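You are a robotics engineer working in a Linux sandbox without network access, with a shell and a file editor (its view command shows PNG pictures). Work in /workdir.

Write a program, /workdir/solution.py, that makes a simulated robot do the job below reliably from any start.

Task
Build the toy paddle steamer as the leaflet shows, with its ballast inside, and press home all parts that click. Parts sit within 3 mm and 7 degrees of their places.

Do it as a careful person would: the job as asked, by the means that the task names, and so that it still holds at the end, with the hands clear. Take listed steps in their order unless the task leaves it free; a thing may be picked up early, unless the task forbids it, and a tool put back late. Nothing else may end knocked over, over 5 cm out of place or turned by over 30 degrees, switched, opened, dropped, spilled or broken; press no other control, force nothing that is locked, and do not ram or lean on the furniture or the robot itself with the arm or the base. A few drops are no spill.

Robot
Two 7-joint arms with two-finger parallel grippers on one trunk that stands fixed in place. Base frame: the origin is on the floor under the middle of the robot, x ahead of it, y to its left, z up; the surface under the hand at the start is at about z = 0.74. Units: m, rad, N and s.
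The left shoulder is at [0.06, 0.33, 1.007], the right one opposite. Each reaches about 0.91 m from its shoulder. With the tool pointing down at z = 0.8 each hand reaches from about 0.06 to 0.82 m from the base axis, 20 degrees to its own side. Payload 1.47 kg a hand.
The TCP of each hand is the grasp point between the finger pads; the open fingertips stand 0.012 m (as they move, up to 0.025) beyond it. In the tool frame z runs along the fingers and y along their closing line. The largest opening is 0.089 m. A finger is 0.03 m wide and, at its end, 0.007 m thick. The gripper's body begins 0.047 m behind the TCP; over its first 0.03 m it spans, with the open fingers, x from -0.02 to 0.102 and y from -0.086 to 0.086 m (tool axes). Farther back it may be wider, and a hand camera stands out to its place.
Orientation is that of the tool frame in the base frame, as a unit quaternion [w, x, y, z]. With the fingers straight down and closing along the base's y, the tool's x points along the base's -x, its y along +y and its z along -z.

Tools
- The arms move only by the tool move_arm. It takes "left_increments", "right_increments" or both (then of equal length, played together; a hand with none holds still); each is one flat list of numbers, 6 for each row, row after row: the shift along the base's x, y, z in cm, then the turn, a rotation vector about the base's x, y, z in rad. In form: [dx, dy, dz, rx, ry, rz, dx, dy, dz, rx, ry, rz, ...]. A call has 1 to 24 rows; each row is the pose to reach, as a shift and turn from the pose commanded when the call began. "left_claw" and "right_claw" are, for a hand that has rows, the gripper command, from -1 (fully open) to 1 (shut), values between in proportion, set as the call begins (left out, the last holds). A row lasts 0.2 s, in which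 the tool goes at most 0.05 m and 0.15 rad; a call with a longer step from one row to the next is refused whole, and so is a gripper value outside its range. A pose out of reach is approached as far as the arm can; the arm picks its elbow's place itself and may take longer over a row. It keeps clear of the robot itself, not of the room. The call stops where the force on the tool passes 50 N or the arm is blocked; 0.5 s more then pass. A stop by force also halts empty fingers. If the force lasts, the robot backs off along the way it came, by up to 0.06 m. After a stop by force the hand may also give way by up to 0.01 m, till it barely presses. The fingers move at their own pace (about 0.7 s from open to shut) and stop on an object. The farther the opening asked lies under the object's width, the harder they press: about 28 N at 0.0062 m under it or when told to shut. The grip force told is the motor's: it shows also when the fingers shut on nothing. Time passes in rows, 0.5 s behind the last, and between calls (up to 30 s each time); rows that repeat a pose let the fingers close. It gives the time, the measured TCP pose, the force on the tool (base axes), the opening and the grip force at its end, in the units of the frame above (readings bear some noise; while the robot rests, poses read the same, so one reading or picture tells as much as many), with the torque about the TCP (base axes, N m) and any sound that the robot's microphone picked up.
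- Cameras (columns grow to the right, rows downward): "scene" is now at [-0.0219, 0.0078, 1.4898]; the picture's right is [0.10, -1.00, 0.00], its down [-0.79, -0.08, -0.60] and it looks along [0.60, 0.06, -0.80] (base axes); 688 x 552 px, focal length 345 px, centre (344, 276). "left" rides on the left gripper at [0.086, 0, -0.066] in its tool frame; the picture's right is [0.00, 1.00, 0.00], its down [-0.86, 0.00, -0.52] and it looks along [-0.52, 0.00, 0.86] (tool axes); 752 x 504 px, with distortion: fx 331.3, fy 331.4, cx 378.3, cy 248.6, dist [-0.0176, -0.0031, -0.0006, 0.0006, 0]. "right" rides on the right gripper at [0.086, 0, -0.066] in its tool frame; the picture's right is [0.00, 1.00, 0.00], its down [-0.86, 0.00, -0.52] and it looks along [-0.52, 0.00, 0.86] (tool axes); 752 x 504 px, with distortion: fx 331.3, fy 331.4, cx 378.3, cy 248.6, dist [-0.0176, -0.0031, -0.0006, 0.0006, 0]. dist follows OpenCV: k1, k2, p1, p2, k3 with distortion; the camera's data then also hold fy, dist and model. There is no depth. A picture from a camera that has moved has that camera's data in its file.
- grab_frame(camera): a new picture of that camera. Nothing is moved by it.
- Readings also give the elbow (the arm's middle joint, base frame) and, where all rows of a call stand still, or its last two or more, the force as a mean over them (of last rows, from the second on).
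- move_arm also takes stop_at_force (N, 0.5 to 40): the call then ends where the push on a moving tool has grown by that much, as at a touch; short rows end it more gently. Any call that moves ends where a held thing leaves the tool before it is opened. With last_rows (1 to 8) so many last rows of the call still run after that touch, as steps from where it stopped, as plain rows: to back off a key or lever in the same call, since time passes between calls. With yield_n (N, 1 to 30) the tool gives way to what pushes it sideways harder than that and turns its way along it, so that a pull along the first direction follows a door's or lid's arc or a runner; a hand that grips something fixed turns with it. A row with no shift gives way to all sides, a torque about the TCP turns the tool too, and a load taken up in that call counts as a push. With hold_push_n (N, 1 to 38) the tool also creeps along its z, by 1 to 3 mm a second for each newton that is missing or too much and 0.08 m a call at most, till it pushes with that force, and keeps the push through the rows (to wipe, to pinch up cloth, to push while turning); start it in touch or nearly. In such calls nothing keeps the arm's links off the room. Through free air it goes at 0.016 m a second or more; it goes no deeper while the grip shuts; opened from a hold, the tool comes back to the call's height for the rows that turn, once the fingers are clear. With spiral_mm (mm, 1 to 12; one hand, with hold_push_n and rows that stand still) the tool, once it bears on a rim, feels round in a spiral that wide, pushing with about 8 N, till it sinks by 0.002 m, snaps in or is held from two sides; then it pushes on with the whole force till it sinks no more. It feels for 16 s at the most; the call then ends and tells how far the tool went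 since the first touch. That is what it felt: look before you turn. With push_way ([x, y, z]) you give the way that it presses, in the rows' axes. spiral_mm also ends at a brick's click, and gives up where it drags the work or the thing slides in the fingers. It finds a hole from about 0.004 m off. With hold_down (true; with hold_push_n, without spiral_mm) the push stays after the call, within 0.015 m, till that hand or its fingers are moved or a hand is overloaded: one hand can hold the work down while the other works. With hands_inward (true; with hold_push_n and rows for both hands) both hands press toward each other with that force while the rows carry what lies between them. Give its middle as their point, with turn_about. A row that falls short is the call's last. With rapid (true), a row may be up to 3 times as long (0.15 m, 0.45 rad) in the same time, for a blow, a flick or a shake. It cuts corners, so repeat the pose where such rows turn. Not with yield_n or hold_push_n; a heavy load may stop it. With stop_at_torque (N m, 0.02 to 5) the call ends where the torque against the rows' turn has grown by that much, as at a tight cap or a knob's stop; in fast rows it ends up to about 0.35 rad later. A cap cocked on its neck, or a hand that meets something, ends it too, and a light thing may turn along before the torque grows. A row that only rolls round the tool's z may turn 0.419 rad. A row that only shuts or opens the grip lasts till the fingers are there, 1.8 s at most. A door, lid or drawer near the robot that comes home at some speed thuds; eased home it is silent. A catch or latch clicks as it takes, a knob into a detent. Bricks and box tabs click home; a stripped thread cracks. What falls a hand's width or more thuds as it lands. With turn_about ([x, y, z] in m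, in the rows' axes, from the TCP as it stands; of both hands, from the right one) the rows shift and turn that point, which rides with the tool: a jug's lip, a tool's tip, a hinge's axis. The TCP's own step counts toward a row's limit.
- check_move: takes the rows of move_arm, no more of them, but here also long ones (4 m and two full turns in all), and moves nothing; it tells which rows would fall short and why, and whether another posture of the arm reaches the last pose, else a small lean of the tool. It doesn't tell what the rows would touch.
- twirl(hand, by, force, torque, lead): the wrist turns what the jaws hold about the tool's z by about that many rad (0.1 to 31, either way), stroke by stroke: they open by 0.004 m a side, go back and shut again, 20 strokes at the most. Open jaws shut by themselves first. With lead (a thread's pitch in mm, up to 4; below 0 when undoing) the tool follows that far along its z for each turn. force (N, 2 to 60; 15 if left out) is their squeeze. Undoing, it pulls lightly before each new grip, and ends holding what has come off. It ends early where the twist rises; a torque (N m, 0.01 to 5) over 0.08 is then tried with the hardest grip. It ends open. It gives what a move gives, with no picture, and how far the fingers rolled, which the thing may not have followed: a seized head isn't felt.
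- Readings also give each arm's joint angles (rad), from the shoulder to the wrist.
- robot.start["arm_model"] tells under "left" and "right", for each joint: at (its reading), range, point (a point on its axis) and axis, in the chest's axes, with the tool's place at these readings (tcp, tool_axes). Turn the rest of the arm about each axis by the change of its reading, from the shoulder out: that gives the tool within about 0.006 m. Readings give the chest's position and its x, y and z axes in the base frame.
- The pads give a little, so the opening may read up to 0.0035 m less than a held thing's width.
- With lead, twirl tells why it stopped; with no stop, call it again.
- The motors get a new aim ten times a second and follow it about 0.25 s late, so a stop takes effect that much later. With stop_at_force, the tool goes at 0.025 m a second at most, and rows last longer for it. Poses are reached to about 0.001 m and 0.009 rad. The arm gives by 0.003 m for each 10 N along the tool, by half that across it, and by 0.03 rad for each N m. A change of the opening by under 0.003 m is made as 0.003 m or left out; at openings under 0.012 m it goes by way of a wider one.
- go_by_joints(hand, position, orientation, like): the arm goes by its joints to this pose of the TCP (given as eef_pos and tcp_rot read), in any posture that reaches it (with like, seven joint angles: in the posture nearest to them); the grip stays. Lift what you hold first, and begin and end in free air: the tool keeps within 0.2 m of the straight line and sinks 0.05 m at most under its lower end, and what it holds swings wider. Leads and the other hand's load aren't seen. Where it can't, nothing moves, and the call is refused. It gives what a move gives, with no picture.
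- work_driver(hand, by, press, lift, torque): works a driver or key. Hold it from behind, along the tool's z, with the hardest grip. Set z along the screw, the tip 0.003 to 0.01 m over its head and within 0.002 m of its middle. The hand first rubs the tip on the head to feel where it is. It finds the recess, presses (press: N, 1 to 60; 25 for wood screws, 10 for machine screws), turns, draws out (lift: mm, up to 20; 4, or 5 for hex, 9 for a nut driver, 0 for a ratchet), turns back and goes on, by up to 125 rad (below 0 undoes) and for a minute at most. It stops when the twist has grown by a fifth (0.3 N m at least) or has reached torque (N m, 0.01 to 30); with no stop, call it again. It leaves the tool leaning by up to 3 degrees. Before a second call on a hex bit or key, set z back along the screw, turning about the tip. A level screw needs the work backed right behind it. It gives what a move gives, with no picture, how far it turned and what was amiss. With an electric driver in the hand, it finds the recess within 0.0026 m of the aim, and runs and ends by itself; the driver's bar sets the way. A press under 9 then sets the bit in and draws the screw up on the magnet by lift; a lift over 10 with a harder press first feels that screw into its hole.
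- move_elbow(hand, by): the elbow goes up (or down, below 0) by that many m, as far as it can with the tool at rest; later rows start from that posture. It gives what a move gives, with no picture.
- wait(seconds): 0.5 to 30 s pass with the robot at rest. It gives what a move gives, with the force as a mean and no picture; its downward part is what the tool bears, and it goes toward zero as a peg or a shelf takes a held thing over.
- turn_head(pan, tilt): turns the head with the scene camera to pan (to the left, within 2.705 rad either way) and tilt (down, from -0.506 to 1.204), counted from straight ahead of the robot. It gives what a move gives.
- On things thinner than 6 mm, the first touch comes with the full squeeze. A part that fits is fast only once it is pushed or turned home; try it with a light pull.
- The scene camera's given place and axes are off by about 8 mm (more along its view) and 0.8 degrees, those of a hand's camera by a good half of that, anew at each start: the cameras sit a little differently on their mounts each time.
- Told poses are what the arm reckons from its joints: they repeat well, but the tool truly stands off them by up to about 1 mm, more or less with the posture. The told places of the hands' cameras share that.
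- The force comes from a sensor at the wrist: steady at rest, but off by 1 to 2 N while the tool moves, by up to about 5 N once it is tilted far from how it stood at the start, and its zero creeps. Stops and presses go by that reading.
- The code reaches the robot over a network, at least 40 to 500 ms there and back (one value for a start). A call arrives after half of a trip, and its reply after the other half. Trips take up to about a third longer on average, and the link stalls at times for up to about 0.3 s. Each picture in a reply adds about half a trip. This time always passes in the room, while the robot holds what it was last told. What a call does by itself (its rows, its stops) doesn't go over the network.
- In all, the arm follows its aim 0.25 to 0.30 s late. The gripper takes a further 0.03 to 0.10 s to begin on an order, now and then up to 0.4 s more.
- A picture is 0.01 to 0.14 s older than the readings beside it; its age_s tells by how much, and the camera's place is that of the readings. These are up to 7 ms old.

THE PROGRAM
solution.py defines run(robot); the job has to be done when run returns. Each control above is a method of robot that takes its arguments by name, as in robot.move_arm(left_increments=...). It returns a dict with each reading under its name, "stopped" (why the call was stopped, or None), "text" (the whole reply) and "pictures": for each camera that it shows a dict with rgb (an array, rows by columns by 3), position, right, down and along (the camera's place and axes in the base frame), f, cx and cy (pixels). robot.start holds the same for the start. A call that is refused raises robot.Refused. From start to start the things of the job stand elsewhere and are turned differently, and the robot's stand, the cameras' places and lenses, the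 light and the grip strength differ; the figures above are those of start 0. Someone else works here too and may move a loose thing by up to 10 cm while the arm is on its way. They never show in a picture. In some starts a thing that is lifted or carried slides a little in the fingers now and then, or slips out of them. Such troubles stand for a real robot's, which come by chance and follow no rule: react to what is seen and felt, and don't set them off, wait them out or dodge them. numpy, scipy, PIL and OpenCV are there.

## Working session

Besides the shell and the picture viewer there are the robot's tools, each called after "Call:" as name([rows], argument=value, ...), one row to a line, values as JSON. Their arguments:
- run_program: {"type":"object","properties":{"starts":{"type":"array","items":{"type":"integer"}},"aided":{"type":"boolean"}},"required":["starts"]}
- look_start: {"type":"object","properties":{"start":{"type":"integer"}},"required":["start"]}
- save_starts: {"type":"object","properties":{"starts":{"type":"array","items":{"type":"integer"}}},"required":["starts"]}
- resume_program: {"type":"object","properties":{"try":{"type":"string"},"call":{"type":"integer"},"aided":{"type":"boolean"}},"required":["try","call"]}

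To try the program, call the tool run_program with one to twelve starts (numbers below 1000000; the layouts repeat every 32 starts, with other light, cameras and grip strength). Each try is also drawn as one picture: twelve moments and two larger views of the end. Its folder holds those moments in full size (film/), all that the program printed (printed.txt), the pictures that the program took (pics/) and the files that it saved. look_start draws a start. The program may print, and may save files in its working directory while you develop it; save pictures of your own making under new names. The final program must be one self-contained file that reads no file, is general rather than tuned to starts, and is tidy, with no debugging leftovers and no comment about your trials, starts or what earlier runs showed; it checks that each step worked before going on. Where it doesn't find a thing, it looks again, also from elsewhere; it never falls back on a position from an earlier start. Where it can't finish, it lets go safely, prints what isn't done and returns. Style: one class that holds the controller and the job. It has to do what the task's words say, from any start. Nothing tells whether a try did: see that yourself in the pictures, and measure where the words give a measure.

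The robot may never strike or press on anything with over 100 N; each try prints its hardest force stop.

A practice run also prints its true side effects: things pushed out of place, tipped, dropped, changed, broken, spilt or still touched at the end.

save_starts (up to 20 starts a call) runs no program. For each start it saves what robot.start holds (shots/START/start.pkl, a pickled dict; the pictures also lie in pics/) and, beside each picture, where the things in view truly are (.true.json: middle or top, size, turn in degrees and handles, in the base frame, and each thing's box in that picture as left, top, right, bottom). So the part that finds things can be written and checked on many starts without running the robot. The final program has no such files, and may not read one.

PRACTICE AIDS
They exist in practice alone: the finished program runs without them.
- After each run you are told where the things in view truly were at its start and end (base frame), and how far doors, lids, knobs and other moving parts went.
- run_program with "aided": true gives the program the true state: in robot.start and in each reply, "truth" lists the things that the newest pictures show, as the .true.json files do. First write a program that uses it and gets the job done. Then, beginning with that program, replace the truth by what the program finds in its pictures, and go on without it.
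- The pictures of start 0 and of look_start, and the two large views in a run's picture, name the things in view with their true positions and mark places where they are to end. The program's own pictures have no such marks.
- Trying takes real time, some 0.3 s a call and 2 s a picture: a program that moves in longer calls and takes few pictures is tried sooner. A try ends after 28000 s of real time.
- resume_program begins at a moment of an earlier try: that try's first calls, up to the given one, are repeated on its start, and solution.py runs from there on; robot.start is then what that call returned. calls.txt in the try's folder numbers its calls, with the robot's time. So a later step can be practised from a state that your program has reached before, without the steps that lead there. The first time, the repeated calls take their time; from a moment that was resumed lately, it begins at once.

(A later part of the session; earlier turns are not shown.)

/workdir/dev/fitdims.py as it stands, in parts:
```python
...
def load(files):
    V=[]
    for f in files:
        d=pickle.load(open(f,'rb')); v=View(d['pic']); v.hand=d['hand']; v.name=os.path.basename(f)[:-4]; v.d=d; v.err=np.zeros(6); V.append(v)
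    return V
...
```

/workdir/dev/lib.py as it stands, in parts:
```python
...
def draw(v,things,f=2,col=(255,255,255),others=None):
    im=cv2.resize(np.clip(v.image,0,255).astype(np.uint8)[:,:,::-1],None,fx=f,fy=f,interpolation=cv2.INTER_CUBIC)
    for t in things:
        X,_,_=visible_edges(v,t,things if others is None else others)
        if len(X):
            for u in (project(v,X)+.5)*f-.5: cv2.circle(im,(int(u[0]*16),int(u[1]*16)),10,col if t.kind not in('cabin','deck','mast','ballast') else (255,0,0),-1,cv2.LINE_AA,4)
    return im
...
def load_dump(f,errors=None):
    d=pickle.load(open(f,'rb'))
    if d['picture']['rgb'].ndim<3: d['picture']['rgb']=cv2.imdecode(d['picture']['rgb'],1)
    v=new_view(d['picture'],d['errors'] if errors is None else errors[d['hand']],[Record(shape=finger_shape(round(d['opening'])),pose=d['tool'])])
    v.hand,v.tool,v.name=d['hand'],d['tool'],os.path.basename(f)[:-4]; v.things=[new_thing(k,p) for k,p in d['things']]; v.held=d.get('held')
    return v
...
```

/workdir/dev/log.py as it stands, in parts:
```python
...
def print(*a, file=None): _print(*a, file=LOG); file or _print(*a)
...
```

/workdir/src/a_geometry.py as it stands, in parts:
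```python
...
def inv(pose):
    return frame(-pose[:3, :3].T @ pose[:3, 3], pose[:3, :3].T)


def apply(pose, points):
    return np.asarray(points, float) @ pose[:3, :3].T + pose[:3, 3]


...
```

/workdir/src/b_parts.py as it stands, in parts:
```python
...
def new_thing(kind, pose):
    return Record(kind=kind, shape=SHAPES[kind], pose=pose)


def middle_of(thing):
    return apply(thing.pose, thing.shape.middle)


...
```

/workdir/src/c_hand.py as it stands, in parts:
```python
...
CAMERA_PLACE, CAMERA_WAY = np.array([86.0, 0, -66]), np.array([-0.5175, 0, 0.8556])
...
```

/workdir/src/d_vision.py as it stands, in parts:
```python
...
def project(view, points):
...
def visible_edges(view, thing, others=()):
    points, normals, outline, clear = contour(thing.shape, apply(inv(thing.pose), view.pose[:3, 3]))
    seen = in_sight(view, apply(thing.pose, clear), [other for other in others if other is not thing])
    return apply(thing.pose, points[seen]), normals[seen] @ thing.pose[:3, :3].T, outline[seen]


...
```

View /tmp/m.png

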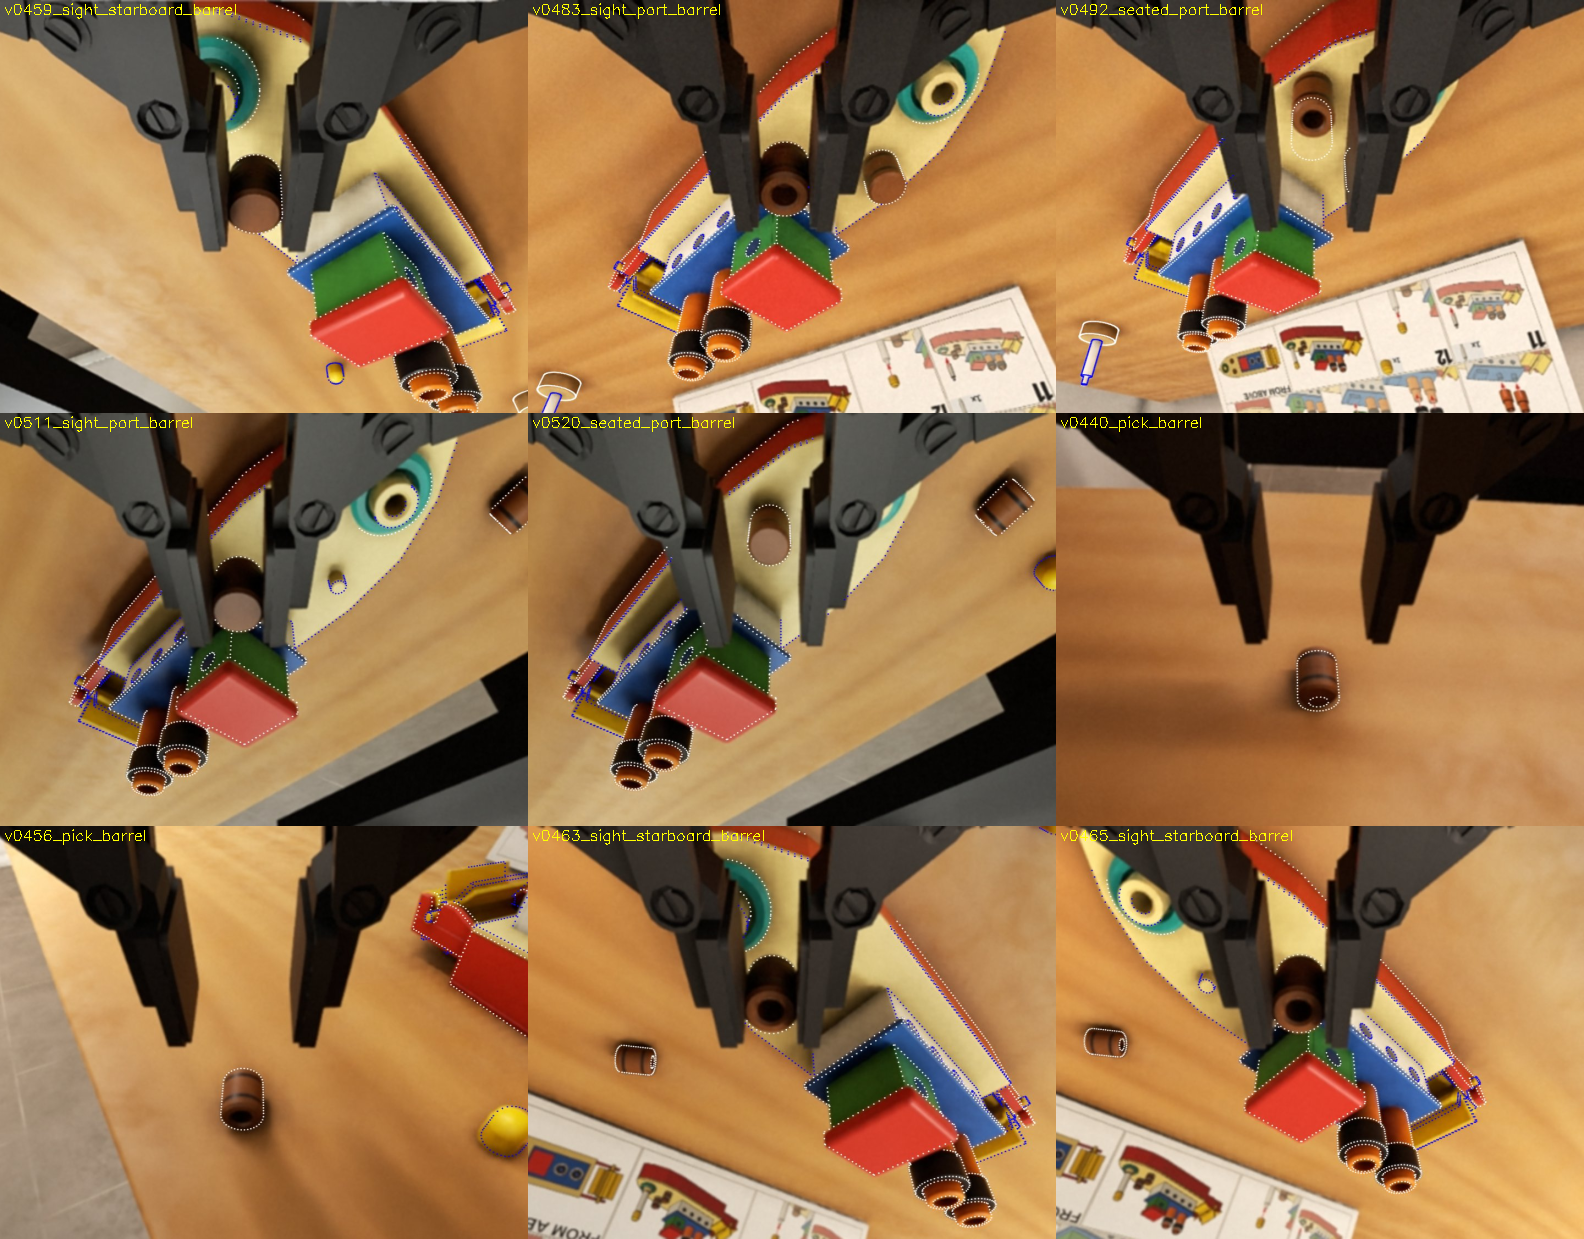

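```bash
cd /workdir && cat >> dev/lib.py <<'E'
def crop(v,things,focus,size=(500,400),f=4,flip=True):
    c=(project(v,focus[None])[0]*f).astype(int); im=np.pad(draw(v,things,f),((size[1],size[1]),(size[0],size[0]),(0,0)))
    a=im[c[1]+size[1]//2:c[1]+size[1]//2+size[1],c[0]+size[0]//2:c[0]+size[0]//2+size[0]]
    return np.ascontiguousarray(a[::-1,::-1] if flip else a)
def sheet(ims,cols,out='/tmp/m.png'):
    ims=list(ims)
    while len(ims)%cols: ims.append(ims[0]*0)
    cv2.imwrite(out,np.vstack([np.hstack(ims[i:i+cols]) for i in range(0,len(ims),cols)]))
E
cat > /tmp/t.py <<'E'
exec(open('/workdir/dev/lib.py').read())
c=[]
for f in sorted(glob.glob('/workdir/runs/009_start[0134]/v*.pkl')):
    d=pickle.load(open(f,'rb'))
    eye=apply(d['tool'],CAMERA_PLACE)
    for k,P in d['things']:
        if k=='roof' and not (d['held'] and d['held'][0]=='roof'):
            e=apply(inv(P),eye)-(0,0,10); el=np.degrees(np.arcsin(e[2]/norm(e)))
            if norm(e)<170 and el<45: c.append((el+norm(e)/10,el,norm(e),f))
c.sort(); ims=[]
for _,el,dist,f in c:
    v=load_dump(f); t=[t for t in v.things if t.kind=='roof'][0]
    if len(visible_edges(v,t,v.things)[0])>40:
        print(round(el),round(dist),f[14:]); ims.append(crop(v,v.things,middle_of(t),(520,400),3))
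    if len(ims)==6: break
for s,n in((1,'v0411'),(3,'v0390'),(2,'v0362')):
    f=glob.glob(f'/workdir/runs/009_start{s}/v*sight_roof.pkl'); v=load_dump(sorted(f)[0]); t=new_thing('roof',v.tool@v.held[1]); ims.append(crop(v,[t],middle_of(t),(520,400),3))
sheet(ims,3)
E
python /tmp/t.py
```

```text
25 169 009_start3/v0432_press_life_ring.pkl
31 142 009_start0/v0577_sight_starboard_barrel.pkl
31 143 009_start0/v0585_sight_starboard_barrel.pkl
32 148 009_start0/v0569_sight_starboard_barrel.pkl
30 160 009_start3/v0470_seated_starboard_barrel.pkl
32 148 009_start0/v0583_sight_starboard_barrel.pkl
```

View /tmp/m.png

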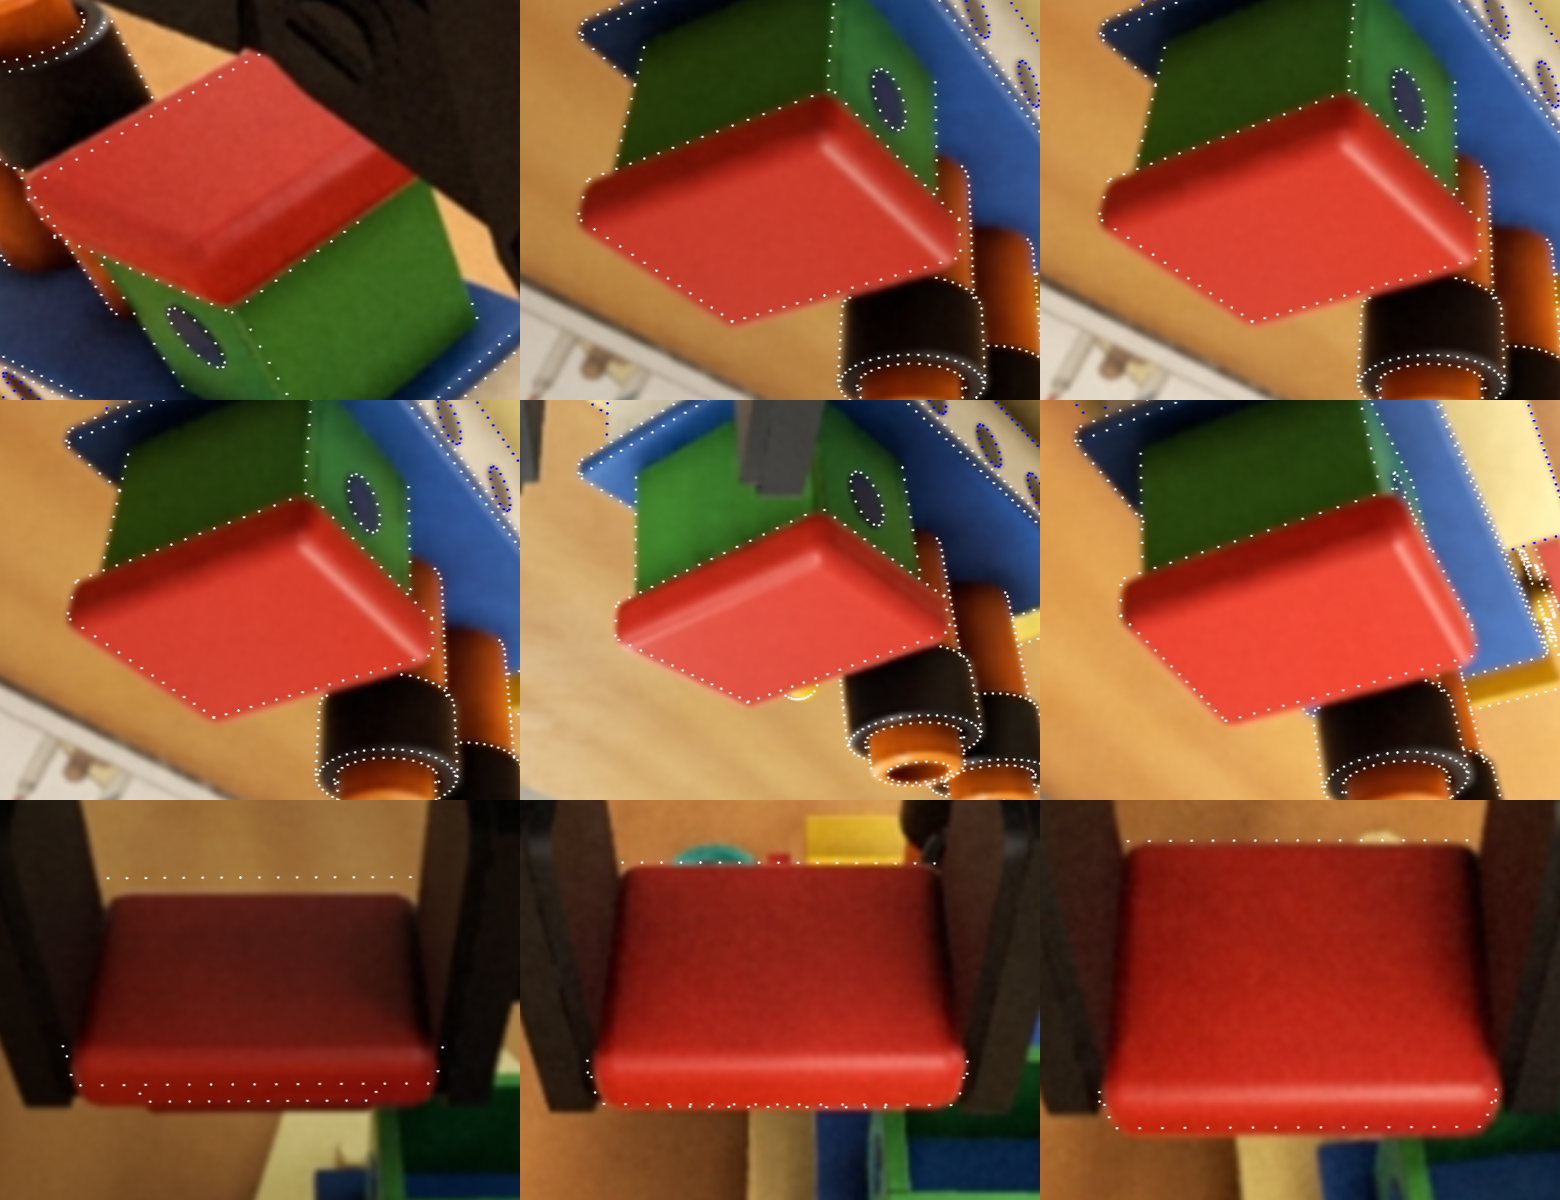

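```bash
cd /workdir; ls; ls dev src runs; wc -l src/*; cat dev/mk.sh; cat src/a_geometry.py src/b_parts.py
```

```text
__pycache__
ba.py
dev
geo.py
lst.py
mont.py
ortho.py
pics
runs
shots
solution.py
src
start0
dev:
base.py
core.py
ex1.py
ex2.py
ex3.py
ex5.py
fit1.pkl
fit12.pkl
fit14.pkl
fit15.pkl
fit2.pkl
fit3.pkl
fit5.pkl
fit7.pkl
fit8.pkl
fit9.pkl
fitdims.py
lib.py
log.py
m.py
mk.sh
none.py
pmodels.py
start0_fit.pkl
sub.py
survey_ex.py
t_cal.py
t_col.py
t_col2.py
t_dbg.py
t_find.py
t_fit.py
t_fit2.py
t_ik.py
t_map.py
t_plan.py
t_stock.py

runs:
002_start1
003_start0
004_start0
005_start0
006_start1
006_start12
006_start14
006_start15
006_start2
006_start3
006_start5
006_start7
006_start8
006_start9
007_start1
008_start0
008_start1
008_start2
008_start7
009_start0
009_start1
009_start2
009_start3
009_start4
009_start5

src:
a_geometry.py
b_parts.py
c_hand.py
d_vision.py
e_finding.py
f_arm.py
g_plans.py
h_job.py
  219 src/a_geometry.py
  179 src/b_parts.py
   32 src/c_hand.py
  170 src/d_vision.py
  239 src/e_finding.py
  132 src/f_arm.py
  136 src/g_plans.py
  534 src/h_job.py
 1641 total
#!/bin/bash
cd /workdir
if [ -z "$1" ]; then cat src/*.py > solution.py; else cat src/*.py dev/log.py dev/$1.py > solution.py; fi
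python -m py_compile solution.py
"""Builds the toy paddle steamer. Lengths are in mm and angles in rad, unless said otherwise."""

from functools import cache
from itertools import product
from types import SimpleNamespace as Record

import cv2
import numpy as np
from numpy.linalg import norm
from scipy.spatial import ConvexHull
from scipy.spatial.transform import Rotation

EX, EY, EZ = np.eye(3)
PI = np.pi
rad = np.radians


# ---------------------------------------------------------------- frames

def unit(vector):
    return vector / np.maximum(norm(vector, axis=-1, keepdims=True), 1e-12)


def frame(place=(0, 0, 0), rotation=np.eye(3)):
    pose = np.eye(4)
    pose[:3, :3], pose[:3, 3] = rotation, place
    return pose


def shift(x=0.0, y=0.0, z=0.0):
    return frame((x, y, z))


def spin(axis, angle):
    return frame(rotation=cv2.Rodrigues(axis * float(angle))[0])


def inv(pose):
    return frame(-pose[:3, :3].T @ pose[:3, 3], pose[:3, :3].T)


def apply(pose, points):
    return np.asarray(points, float) @ pose[:3, :3].T + pose[:3, 3]


def nudged(pose, step):
    """The pose shifted by step[:3] and turned about its own origin by step[3:]."""
    return frame(pose[:3, 3] + step[:3], cv2.Rodrigues(np.array(step[3:], float))[0] @ pose[:3, :3])


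def offset(pose, origin):
    """The step that nudges origin into pose."""
    return np.r_[pose[:3, 3] - origin[:3, 3], Rotation.from_matrix(pose[:3, :3] @ origin[:3, :3].T).as_rotvec()]


def heading(vector):
    return np.arctan2(vector[..., 1], vector[..., 0])


def wrap(angle):
    return (angle + PI) % (2 * PI) - PI


# ---------------------------------------------------------------- shapes
# A shape is made of pieces. Those with three columns are the corners of a convex solid. The others
# sample a rounded edge: centre of its fillet, direction, the two faces' normals, radius, sharpness.

def rectangle(length, width, x=0.0, y=0.0):
    return np.array([(-1, -1), (1, -1), (1, 1), (-1, 1)]) * (length / 2, width / 2) + (x, y)


def circle(count):
    angles = (np.arange(count) + 0.5) * 2 * PI / count
    return np.c_[np.cos(angles), np.sin(angles), np.zeros(count)]


def outward(polygon):
    along = unit(np.roll(polygon, -1, 0) - polygon)
    return np.c_[along[:, 1], -along[:, 0]]


def inset(polygon, by):
    after = outward(polygon)
    before = np.roll(after, 1, 0)
    return polygon - by * (before + after) / (1 + (before * after).sum(1))[:, None]


def samples(corners, along, first, second, radius, sharp=True):
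    corners, along, first, second = np.broadcast_arrays(corners, along, first, second)
    core = corners - radius * (first + second) / (1 + (first * second).sum(1))[:, None]
    return [np.c_[core, along, first, second, np.tile([radius, sharp and radius < 1.3], (len(core), 1))]]


def edge(start, end, first, second, radius=0.0, sharp=True, spacing=2.5):
    start, end = np.array(start, float), np.array(end, float)
    count = max(1, round(norm(end - start) / spacing))
    share = (np.arange(count)[:, None] + 0.5) / count
    return samples(start + share * (end - start), unit(end - start), first, second, radius, sharp)


def rim(polygon, z, up, side=1, radius=0.0):
    return sum((edge([*a, z], [*b, z], side * np.r_[normal, 0], up * EZ, radius)
                for a, b, normal in zip(polygon, np.roll(polygon, -1, 0), outward(polygon))), [])


def posts(polygon, low, high, radius=0.0):
    after = np.c_[outward(polygon), np.zeros(len(polygon))]
    return sum((edge([*point, low], [*point, high], a, b, radius, a @ b < 0.7)
                for point, a, b in zip(polygon, np.roll(after, 1, 0), after)), [])


def solid(polygon, low, high):
    return [np.array([(*point, z) for z in (low, high) for point in polygon], float)]


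def block(polygon, low, high, radius=0.0, ends=(1, -1)):
    rims = sum((rim(polygon, high if up > 0 else low, up, 1, radius) for up in ends), [])
    return solid(inset(polygon, 0.25 * radius), low, high) + posts(polygon, low, high, radius) + rims


def walls(polygon, thick, low, high, radius=0.0, ends=(1, -1)):
    inner = inset(polygon, thick)
    pieces = posts(polygon, low, high, radius)
    for i in range(len(polygon)):
        pieces += solid([polygon[i - 1], polygon[i], inner[i], inner[i - 1]], low, high)
    for up in ends:
        z = high if up > 0 else low
        pieces += rim(polygon, z, up, 1, radius) + rim(inner, z, up, -1, radius)
    return pieces


def lathe(profile, hollow=False):
    """A body round the z axis, from its convex section: corners (radius, z, fillet), anticlockwise.
    A fillet of None marks a corner that runs into something else."""
    section = np.array([corner[:2] for corner in profile], float)
    normals, pieces, outline = outward(section), [], []
    for i, (size, z, fillet) in enumerate(profile):
        (r0, z0), (r1, z1) = normals[i - 1], normals[i]
        cut = 0.6 * (fillet or 0)
        outline += [(size + cut * z0, z - cut * r0), (size - cut * z1, z + cut * r1)]
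        if fillet is not None:
            out = circle(max(12, round(4 * size)))
            pieces += samples(out * size + z * EZ, np.cross(EZ, out), r0 * out + z0 * EZ, r1 * out + z1 * EZ,
                              fillet, r0 * r1 + z0 * z1 < 0.5)
        if r1 > 0.99:
            _, top, above = profile[i + 1]
            for a, b in ((EX, EY), (EY, -EX), (-EX, -EY), (-EY, EX)):
                corner = (a + b) * size
                pieces += edge(corner + (z + (fillet or 0)) * EZ, corner + (top - (above or 0)) * EZ,
                               a, b, size, False, 1.5)
    spokes = [np.array([out * size + z * EZ for size, z in outline]) for out in circle(12)]
    if hollow:
        return pieces + [np.r_[spokes[i - 1], spokes[i]] for i in range(12)]
    return pieces + [np.vstack(spokes)]


def rod(size, low, high, foot=None, top=None):
    return lathe([(0, low, None), (size, low, foot), (size, high, top), (0, high, None)])


def bore(size, z, up, fillet=0.8):
    out = circle(max(12, round(4 * size)))
    return samples(out * size + z * EZ, np.cross(EZ, out), -out, up * EZ, fillet)


def moved(pose, pieces):
    result = [piece.copy() for piece in pieces]
    for piece in result:
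        piece[:, :3] = apply(pose, piece[:, :3])
        for column in range(3, min(piece.shape[1], 12), 3):
            piece[:, column:column + 3] = piece[:, column:column + 3] @ pose[:3, :3].T
    return result


def shape(pieces):
    solids = [piece for piece in pieces if piece.shape[1] == 3]
    rows = np.vstack([np.zeros((0, 14))] + [piece for piece in pieces if piece.shape[1] > 3])
    planes = [np.unique(ConvexHull(corners).equations.round(4), axis=0) for corners in solids]
    corners = np.vstack(solids)
    middle = (corners.min(0) + corners.max(0)) / 2
    return Record(core=rows[:, :3], along=rows[:, 3:6], first=rows[:, 6:9], second=rows[:, 9:12],
                  radius=rows[:, 12], sharp=rows[:, 13] > 0, solids=solids, corners=corners, middle=middle,
                  extent=norm(corners - middle, axis=1).max(), planes=np.vstack(planes),
                  starts=np.cumsum([0] + [len(group) for group in planes[:-1]]))


def hidden(body, eye, points):
    """Which points the body hides from the eye, all in the body's frame."""
    way = points - eye
    near = norm(np.cross(unit(way), body.middle - eye), axis=1) < body.extent
    result = np.zeros(len(points), bool)
    if near.any():
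        rate = way[near] @ body.planes[:, :3].T
        share = -(body.planes @ np.r_[eye, 1]) / np.where(rate == 0, 1e-12, rate)
        enter = np.maximum.reduceat(np.where(rate < 0, share, 0), body.starts, 1)
        leave = np.minimum.reduceat(np.where(rate >= 0, share, 1), body.starts, 1)
        result[near] = (np.maximum(enter, 0) < np.minimum(leave, 1)).any(1)
    return result


def contour(body, eye):
    """The body's edges as the eye sees them: points, normals across the line of sight, which of
    them are outlines, and points just clear of the surface."""
    sight = eye - body.core
    first = (sight * body.first).sum(1) > body.radius
    second = (sight * body.second).sum(1) > body.radius
    seen = (first != second) | (first & body.sharp)
    sight, along, radius, outline = sight[seen], body.along[seen], body.radius[seen, None], (first != second)[seen]
    sight = sight - along * (sight * along).sum(1)[:, None]
    lean = np.minimum(radius / norm(sight, axis=1)[:, None], 1)
    corner = unit(body.first[seen] + body.second[seen])
    across = np.cross(along, unit(sight))
    across *= np.where((across * corner).sum(1) < 0, -1, 1)[:, None]
    across = np.where(outline[:, None], lean * unit(sight) + np.sqrt(1 - lean ** 2) * across, across)
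    normal = np.where(outline[:, None], across, corner)
    points = body.core[seen] + radius * normal
    clear = points + (0.35 + np.minimum(0.45 * radius, 0.9)) * normal
    seen = ~hidden(body, eye, clear)
    return points[seen], across[seen], outline[seen], clear[seen]


# ---------------------------------------------------------------- the kit
# Each part's frame has its origin under its middle, z up and x toward the bow, as it sits in the boat.

def boat_outline():
    port = [(-106, 40), (29, 40), (64, 33), (90, 19), (105.8, 3)]
    return np.array([(x, -y) for x, y in port] + port[::-1])


def hull_pieces():
    arm = np.array([(-153.8, 16.5), (-106, 16.5), (-106, 34), (-124, 40), (-133.3, 40), (-136.3, 36.2),
                    (-136.3, 26.7), (-143.7, 26.7), (-143.7, 36.2), (-146.7, 40), (-153.8, 40)])
    bearer = rim(arm, 3, 1) + rim(arm, -3, -1) + solid(np.r_[arm[:2], [(-106, 26.7), (-153.8, 26.7)]], -3, 3)
    bearer += solid(np.r_[[(-106, 26.7)], arm[2:7]], -3, 3) + solid(np.r_[arm[7:], [(-153.8, 26.7)]], -3, 3)
    bearer += edge((-153.8, 40, -3), (-153.8, 40, 3), -EX, EY) + edge((-153.8, 16.5, -3), (-153.8, 16.5, 3), -EX, -EY)
    return (walls(boat_outline(), 3.1, 0, 35, ends=(1,)) + rim(boat_outline(), 0, -1) + solid(boat_outline(), 0, 3)
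            + walls(rectangle(57.1, 27.1, -16), 3, 3, 10, ends=(1,))
            + moved(shift(y=34) @ spin(EX, PI / 2), bearer) + moved(shift(y=-34) @ spin(EX, PI / 2), bearer))


def deck_pieces():
    peg = rod(3.9, 10, 19.2, top=0.9)
    return (block(boat_outline(), 7, 10, 0.5) + solid(inset(boat_outline(), 3.6), 0, 7)
            + block(rectangle(89, 40, -46.2), 10, 22, 0.9, ends=(1,))
            + moved(shift(36, 18), peg) + moved(shift(36, -18), peg)
            + moved(shift(75.8), rod(8.5, 10, 26, top=0.6) + bore(3.5, 26, 1)))


def sun_deck_pieces():
    peg = rod(4.8, 12, 24.2, top=0.9)
    return (block(rectangle(104, 54), 8, 12, 1.2) + block(rectangle(89, 40), 0, 8, 0.9, ends=(-1,))
            + block(rectangle(23, 29, 31), 12, 20, 1.2, ends=(1,)) + moved(shift(-37), peg) + moved(shift(-8), peg))


def wheel_pieces():
    paddle = block(rectangle(19, 3, 15.5), -27, 27, 0.5)
    return moved(spin(EX, PI / 2), sum((moved(spin(EZ, k * PI / 3), paddle) for k in range(6)), [])
                 + rod(3, -41, 41, 0.6, 0.6) + rod(7.4, -29.2, 29.2, 0.6, 0.6))


def house_pieces(length, width, height, wall, portholes):
    out = circle(16)
    pane = samples(4.6 * out + (width / 2 + 0.3) * EZ, np.cross(EZ, out), out, EZ, 0)
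    panes = sum((moved(shift(x, 0, 0.6 * height) @ spin(EX, side * PI / 2), pane) for x in portholes for side in (1, -1)), [])
    return walls(rectangle(length, width), wall, 0, height, 0.4) + panes


def ring_pieces():
    return lathe([(11, 0, 0), (14.2, 0, 0), (16.6, 2.4, 0), (16.6, 5.6, 0), (14.2, 8, 0), (11, 8, 0),
                  (9, 5.6, 0), (9, 2.4, 0)], hollow=True)


def leaflet_pieces():
    """The leaning sheet, as steps that enclose it with some room at the sides."""
    return sum((solid(rectangle(10, 450, x + 5), 0, 1.6 * (x + 10)) for x in range(0, 160, 10)), [])


SHAPES = {name: shape(pieces) for name, pieces in {
    "hull": hull_pieces(),
    "wheel": wheel_pieces(),
    "ballast": block(rectangle(50, 20), 0, 16, 1.3) + rim(rectangle(49.8, 19.8), 15, 1),
    "deck": deck_pieces(),
    "cabin": house_pieces(96.1, 47.1, 30, 3.1, (-33, -11, 11, 33)),
    "sun deck": sun_deck_pieces(),
    "funnel": rod(10.55, 0, 26.1, 0.8, 0.8) + rod(8.1, 26.1, 46, top=1.9) + bore(4.8, 0, -1) + bore(5.3, 46, 1),
    "band": lathe([(8.5, 0, 0.7), (11.8, 0, 1), (11.8, 14, 1), (8.5, 14, 0.7)], hollow=True),
    "wheelhouse": house_pieces(30, 36, 26, 3, (0,)),
    "roof": block(rectangle(36, 42), 7, 15, 3) + block(rectangle(23, 29), 0, 7, 0.9, ends=(-1,)),
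    "ring": ring_pieces(),
    "barrel": rod(9, 0, 22, 1.8, 1.8) + bore(4, 0, -1),
    "mast": rod(3.2, 0, 15.5, foot=0.8) + rod(6.2, 15.5, 63.5, 0.6, 0.6) + rod(3.1, 63.5, 74, top=0.8),
    "lamp": rod(8, 0, 18.5, 1.5, 7),
    "holder": rod(22, 0, 17.5, 0.6, 0.6),
    "leaflet": leaflet_pieces(),
}.items()}

TABLE = 740.0
ROUND = 24
# Ways to rest: pitch and roll in degrees. A squat round part that is let go leaning rights itself.
UPRIGHT, LYING, ON_SIDE, OVERTURNED, LEANING, SEATED = (0, 0), (90, 0), (0, 90), (180, 0), (20, 0), None
SQUAT = ("barrel", "band", "lamp")


def faces(axis, width, across, heights, floor=-5.0, sunk=0.0, x=0.0, penalty=0.0):
    """Two opposite faces to grip: the closing axis, their distance and their extent. The fingers must stay
    over floor, and sunk higher yet in the part's seat. Faces off the part's middle lie round x."""
    points = [x * EX + a * abs(np.cross(axis, EZ)) + z * EZ
              for a in np.arange(across[0], across[1] + 0.1, 4) for z in np.arange(heights[0], heights[1] + 0.1)]
    return Record(axis=axis, width=width, points=np.array(points), floor=floor, sunk=sunk, penalty=penalty)


def kind_of_part(count, tint, folds, rests, *pairs):
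    """How many there are, their colour, their symmetry about z, their ways to rest and their faces to grip."""
    return Record(count=count, tint=tint, folds=folds, rests=rests, pairs=pairs)


# In the order of the search: where two kinds share a colour, the larger comes first.
KINDS = {
    "hull": kind_of_part(1, "red", 1, [UPRIGHT], faces(EY, 80, (-20, 12), (14, 34))),
    "deck": kind_of_part(1, "cream", 1, [UPRIGHT], faces(EY, 40, (-34, -2), (11, 21), 10),
                         faces(EX, 17, (0, 0), (12, 25), 10, 99, 75.8, 3)),
    "sun deck": kind_of_part(1, "blue", 1, [UPRIGHT], faces(EY, 54, (-16, 16), (9, 11), 0),
                             faces(EX, 23, (-12, 12), (13, 19), 12, 99, 31, 2)),
    "wheel": kind_of_part(1, "yellow", 2, [UPRIGHT], faces(EY, 54, (-12, 12), (14, 21), 12.3),
                          faces(EX, 27.6, (-16, 16), (20, 21), 4)),
    "cabin": kind_of_part(1, "pale", 2, [UPRIGHT], faces(EY, 47.2, (-16, 16), (12, 29), 0)),
    "wheelhouse": kind_of_part(1, "green", 2, [UPRIGHT, ON_SIDE, LYING], faces(EY, 36, (-14, 14), (10, 25), 0),
                               faces(EX, 30, (-16, 16), (10, 25), 0)),
    "roof": kind_of_part(1, "red", 2, [UPRIGHT], faces(EY, 42, (-16, 16), (10, 12), 0),
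                         faces(EX, 36, (-16, 16), (10, 12), 0)),
    "ring": kind_of_part(1, "teal", ROUND, [UPRIGHT], faces(EY, 33.2, (0, 0), (3, 5), 0)),
    "lamp": kind_of_part(1, "yellow", ROUND, [UPRIGHT, LYING], faces(EY, 16, (0, 0), (2, 11))),
    "funnel": kind_of_part(2, "orange", ROUND, [LYING, UPRIGHT, OVERTURNED], faces(EY, 21.1, (0, 0), (2, 25), 0)),
    "mast": kind_of_part(1, "pale", ROUND, [UPRIGHT, LYING], faces(EY, 12.4, (0, 0), (40, 63), 16)),
    "ballast": kind_of_part(1, "pale", 2, [UPRIGHT, ON_SIDE], faces(EY, 20, (-16, 16), (8, 15), 0, 7),
                            faces(EX, 50, (-8, 8), (8, 15), 0, 7)),
    "band": kind_of_part(2, "black", ROUND, [UPRIGHT, LYING], faces(EY, 23.6, (0, 0), (2, 13))),
    "barrel": kind_of_part(2, "brown", ROUND, [LYING, UPRIGHT, OVERTURNED], faces(EY, 18, (0, 0), (2, 20), 0)),
}
HOLDER_FLOOR = 4.0


def new_thing(kind, pose):
    return Record(kind=kind, shape=SHAPES[kind], pose=pose)


def middle_of(thing):
    return apply(thing.pose, thing.shape.middle)


def surface(solids, spacing):
    """Points all over the solids' faces."""
    points = []
    for corners in solids:
        for a, b, c in corners[ConvexHull(corners).simplices]:
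            count = int(max(norm(b - a), norm(c - a), norm(c - b)) / spacing) + 1
            u, v = np.array(np.triu_indices(count + 1))[..., None] / count
            points.append(a + u * (b - a) + (1 - v) * (c - a))
    points = np.vstack(points)
    return points[np.unique((1.5 * points / spacing).round(), axis=0, return_index=True)[1]]


@cache
def part_points(kind):
    return surface(SHAPES[kind].solids, 8)


def folds(kind, pose):
    """In how many turns about the vertical the part looks the same."""
    return KINDS[kind].folds if abs(pose[2, 2]) > 0.97 else 1


def likenesses(kind, pose):
    count = folds(kind, pose)
    return np.array([pose @ spin(EZ, 2 * PI * k / count) for k in range(count)])


def in_holder(kind, pose):
    return kind == "mast" and pose[2, 2] > 0.9


def settled(kind, pose):
    """The pose at the height where the part rests."""
    level = TABLE + HOLDER_FLOOR * in_holder(kind, pose)
    return shift(z=level - apply(pose, SHAPES[kind].corners)[:, 2].min()) @ pose


def tipped(rest):
    return spin(EY, rad(rest[0])) @ spin(EX, rad(rest[1]))


def resting(kind, rest):
    """The pose of a part that rests this way, with its middle over the origin."""
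    return settled(kind, tipped(rest) @ shift(*-SHAPES[kind].middle))


def rest_of(part):
    return max(KINDS[part.kind].rests, key=lambda rest: tipped(rest)[2, :3] @ part.pose[2, :3])
```

```bash
cd /workdir; cat src/c_hand.py src/d_vision.py
```

```text
# ---------------------------------------------------------------- the gripper, in its tool frame

FULL_OPENING = 89.0
CAMERA_PLACE, CAMERA_WAY = np.array([86.0, 0, -66]), np.array([-0.5175, 0, 0.8556])


def tip_depth(opening):
    """How far the fingertips stand beyond the TCP; the fingers swing on links."""
    return np.sqrt(55 ** 2 - (opening / 2 - 9) ** 2) - 29.9


def box(x, y, z):
    return [np.array([(a, b, c) for a in x for b in y for c in z], float)]


def finger_pieces(opening):
    y, z = opening / 2, tip_depth(opening)
    knuckle = [(y + 2, z - 40), (y + 16, z - 40), (y + 33, z - 59), (y + 2, z - 75)]
    link = [(y + 25, z - 58), (y + 51 - 0.22 * y, z - 60 - 0.3 * y), (y + 51 - 0.22 * y, z - 85), (y + 2, z - 85)]
    finger = box((-15.5, 15.5), (y, y + 7), (z - 41, z)) + box((-9, 9), (y + 7, y + 13), (z - 41, z - 10))
    finger += [np.array([(x, *point) for x in (-half, half) for point in section])
               for half, section in ((15, knuckle), (7, link))]
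    return finger + moved(spin(EZ, PI), finger)


def body_pieces():
    palm = np.r_[box((-27, 27), (-52, 52), (-47,))[0], box((-39, 39), (-52, 52), (-160,))[0]]
    stalk = np.r_[box((30,), (-6, 6), (-130, -114))[0], box((82,), (-6, 6), (-98, -84))[0]]
    camera = np.array([(x, y, z) for y in (-16, 16) for x, z in ((70, -74), (95, -59), (110, -85), (88, -102))])
    return [palm, stalk, camera] + box((-59, -30), (-19, 19), (-122, -80)) + box((-42, 42), (-58, 58), (-300, -160))


# ---------------------------------------------------------------- cameras

def new_view(picture, errors=np.zeros(10), screens=()):
    """A picture with its camera's pose and optics; screens are things that stand before the lens."""
    axes = np.array([picture["right"], picture["down"], picture["along"]]).T
    told = frame(1000 * np.array(picture["position"]), Rotation.from_matrix(axes).as_matrix())
    image = cv2.GaussianBlur(picture["rgb"].astype(np.float32), (0, 0), 0.7)
    optics = np.array([picture["f"], picture.get("fy", picture["f"]), picture["cx"], picture["cy"],
                       *picture.get("dist", np.zeros(5))])
    view = Record(told=told, optics=optics, image=image, screens=list(screens))
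    correct(view, errors)
    return view


def correct(view, errors):
    """errors: the camera's shift and turn on its mount, then those of its focal length, centre and k1."""
    view.pose = view.told @ nudged(np.eye(4), errors[:6])
    view.focal, view.centre = view.optics[:2] * (1 + errors[6]), view.optics[2:4] + errors[7:9]
    view.lens = view.optics[4:] + np.r_[errors[9], 0, 0, 0, 0]


def project(view, points):
    local = apply(inv(view.pose), points)
    x, y = (local[:, :2] / np.maximum(local[:, 2:], 1)).T
    k1, k2, p1, p2, k3 = view.lens
    square = np.minimum(x * x + y * y, 3)
    gain = 1 + square * (k1 + square * (k2 + square * k3))
    return np.c_[x * gain + 2 * p1 * x * y + p2 * (square + 2 * x * x),
                 y * gain + p1 * (square + 2 * y * y) + 2 * p2 * x * y] * view.focal + view.centre


def on_level(view, pixels, z):
    """Where the lines of sight through these pixels meet the height z."""
    flat = (np.reshape(pixels, (-1, 1, 2)) - view.centre) / view.focal
    flat = cv2.undistortPoints(flat, np.eye(3), view.lens).reshape(-1, 2)
    rays = np.c_[flat, np.ones(len(flat))] @ view.pose[:3, :3].T
    return view.pose[:3, 3] + rays * (z - view.pose[2, 3]) / np.minimum(rays[:, 2:], -1e-3)


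def pick_from(image, pixels, method=cv2.INTER_LINEAR):
    return cv2.remap(image, pixels.astype(np.float32), None, method, borderMode=cv2.BORDER_REPLICATE)


def in_sight(view, points, others):
    """Which points are in the picture and not behind one of the others."""
    pixels, eye = project(view, points), view.pose[:3, 3]
    seen = (pixels > 4).all(1) & (pixels < np.array(view.image.shape[1::-1]) - 5).all(1)
    seen &= (points - eye) @ view.pose[:3, 2] > 25
    for other in [*others, *view.screens]:
        back = inv(other.pose)
        if seen.any():
            seen[seen] = ~hidden(other.shape, apply(back, eye), apply(back, points[seen]))
    return seen


def visible_edges(view, thing, others=()):
    points, normals, outline, clear = contour(thing.shape, apply(inv(thing.pose), view.pose[:3, 3]))
    seen = in_sight(view, apply(thing.pose, clear), [other for other in others if other is not thing])
    return apply(thing.pose, points[seen]), normals[seen] @ thing.pose[:3, :3].T, outline[seen]


def edge_pixels(view, points, normals):
    """The edges' pixels, their directions in the picture and the pixels to a millimetre."""
    pixels = project(view, points)
    step = 10 * (project(view, points + 0.1 * normals) - pixels)
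    return pixels, unit(step), norm(step, axis=1)


# ---------------------------------------------------------------- fitting shapes to pictures

def match(view, thing, others, reach):
    """Looks across each of the thing's edges for an edge in the picture: reach pixels each way, more if it is close."""
    points, normals, outline = visible_edges(view, thing, others)
    if len(points) < 4:
        return None
    pixels, ways, scale = edge_pixels(view, points, normals)
    reach = round(2 * reach * np.clip(np.median(scale) / 2.2, 1, 2.5)) / 2
    steps = np.arange(-reach - 1.5, reach + 1.6, 0.5)
    line, side = pixels[:, None] + steps[:, None] * ways[:, None], ways[:, None, ::-1] * (1, -1)
    left, middle, right = (pick_from(view.image, line + k * side, cv2.INTER_CUBIC) for k in (-1, 0, 1))
    profile = (left + middle + right) / 3
    across = norm(profile[:, 4:] - profile[:, :-4], axis=2) / 2
    strength = np.maximum(across - 0.35 * norm(left - right, axis=2)[:, 2:-2], 0)[:, 1:-1]
    peaks = (across[:, 1:-1] >= across[:, 2:]) & (across[:, 1:-1] > across[:, :-2])
    row, expected, window = np.arange(len(points)), np.zeros(len(points)), reach
    if reach > 3:
        # First the shift and turn of all edges together that suit best, then each edge near that.
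        arms = pixels - pixels.mean(0)
        effects = np.c_[ways, (arms * side[:, 0]).sum(1) / max(norm(arms, axis=1).max(), 2 * reach)]
        moves = (np.mgrid[-8:9, -8:9, -8:9:2] * max(1, reach / 8)).reshape(3, -1)
        sizes = (norm(moves[:2], axis=0) + abs(moves[2])) / reach
        moves, some = moves[:, sizes <= 1], row[::len(row) // 250 + 1]
        support = np.minimum(strength, 12)[some[:, None], np.round(2 * (effects[some] @ moves + reach)).astype(int)]
        expected = effects @ moves[:, (support.sum(0) * (1 - 0.2 * sizes[sizes <= 1] ** 2)).argmax()]
        window = max(3, 0.4 * reach)
    merit = peaks * np.sqrt(strength) * np.exp(-((steps[3:-3] - expected[:, None]) / window) ** 2)
    best = merit.argmax(1)
    before, peak, after = (across[row, best + k] for k in range(3))
    found = merit[row, best] > 0
    miss = found * (steps[best + 3] + 0.25 * (before - after) / np.minimum(before - 2 * peak + after, -1e-6))
    weight = found * np.clip((strength[row, best] - 2) / 7, 0, 1)
    trust = weight / (1 + (4 * (miss - expected) / window) ** 2) / (0.12 + 0.02 * scale ** 2) / np.sqrt(len(points))
    return Record(view=view, thing=thing, points=apply(inv(thing.pose), points), outline=outline, ways=ways,
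                  normals=normals @ view.pose[:3, :3] * scale[:, None], pixels=pixels + miss[:, None] * ways,
                  borne=weight * (abs(miss) < np.maximum(1, 0.35 * scale)), trust=trust)


def freedom(members, origin, spread):
    """Things that may move as one about origin; spread: how far, along and round its axes.
    With no origin, the members are views that share their camera's errors."""
    return Record(members=members, poses=[member.pose for member in members], origin=origin,
                  spread=np.array(spread, float), step=np.zeros(len(spread)))


def slopes(m, points, unknown):
    """How a match's errors change with the unknown's step."""
    normals = m.normals @ m.view.pose[:3, :3].T
    origin = m.view.pose if unknown.origin is None else unknown.origin
    rows = np.c_[normals @ origin[:3, :3], np.cross(points - origin[:3, 3], normals) @ origin[:3, :3]]
    if unknown.origin is None:
        out = m.pixels - m.view.centre
        zoom = (out * m.ways).sum(1)
        return np.c_[-rows, zoom, m.ways, zoom * ((out / m.view.focal) ** 2).sum(1)]
    return rows


def solve(matches, unknowns):
    """One least-squares step for all the unknowns."""
    ends = np.cumsum([len(unknown.step) for unknown in unknowns])
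    stiffness = np.concatenate([unknown.spread ** -2 for unknown in unknowns])
    normal, pull = np.diag(stiffness), -stiffness * np.concatenate([unknown.step for unknown in unknowns])
    for m in matches:
        points = apply(m.thing.pose, m.points)
        error = ((project(m.view, points) - m.pixels) * m.ways).sum(1)
        rows = np.zeros((len(points), len(pull)))
        for end, unknown in zip(ends, unknowns):
            if any(member is m.thing or member is m.view for member in unknown.members):
                rows[:, end - len(unknown.step):end] = slopes(m, points, unknown)
        # Blur swells or shrinks an outline as a whole, which must not be taken for distance.
        swell, give = rows.T @ (m.trust * m.outline), m.trust @ m.outline + 16
        normal += rows.T @ (rows * m.trust[:, None]) - np.outer(swell, swell) / give
        pull -= rows.T @ (m.trust * error) - swell * ((m.trust * m.outline) @ error) / give
    for unknown, step in zip(unknowns, np.split(np.linalg.solve(normal, pull), ends[:-1])):
        unknown.step = unknown.step + step
        for member, pose in zip(unknown.members, unknown.poses):
            if unknown.origin is None:
                correct(member, unknown.step)
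            else:
                member.pose = unknown.origin @ nudged(np.eye(4), unknown.step) @ inv(unknown.origin) @ pose


def fit(views, groups, others, reaches=(6, 4, 2.5, 1.5, 1.5), mounts=()):
    """Moves the groups till their edges lie on those in the views. Gives the last matches."""
    matches = []
    for reach in reaches:
        matches = [match(view, thing, others, reach) for view in views for group in groups for thing in group.members]
        matches = [m for m in matches if m]
        solve(matches, [*groups, *mounts])
    return matches


def edge_count(matches):
    return sum(len(m.points) for m in matches)


def agreement(matches, least=12):
    """The share of the edges in sight that the pictures bear out."""
    return sum(m.borne.sum() for m in matches) / max(edge_count(matches), least)
```

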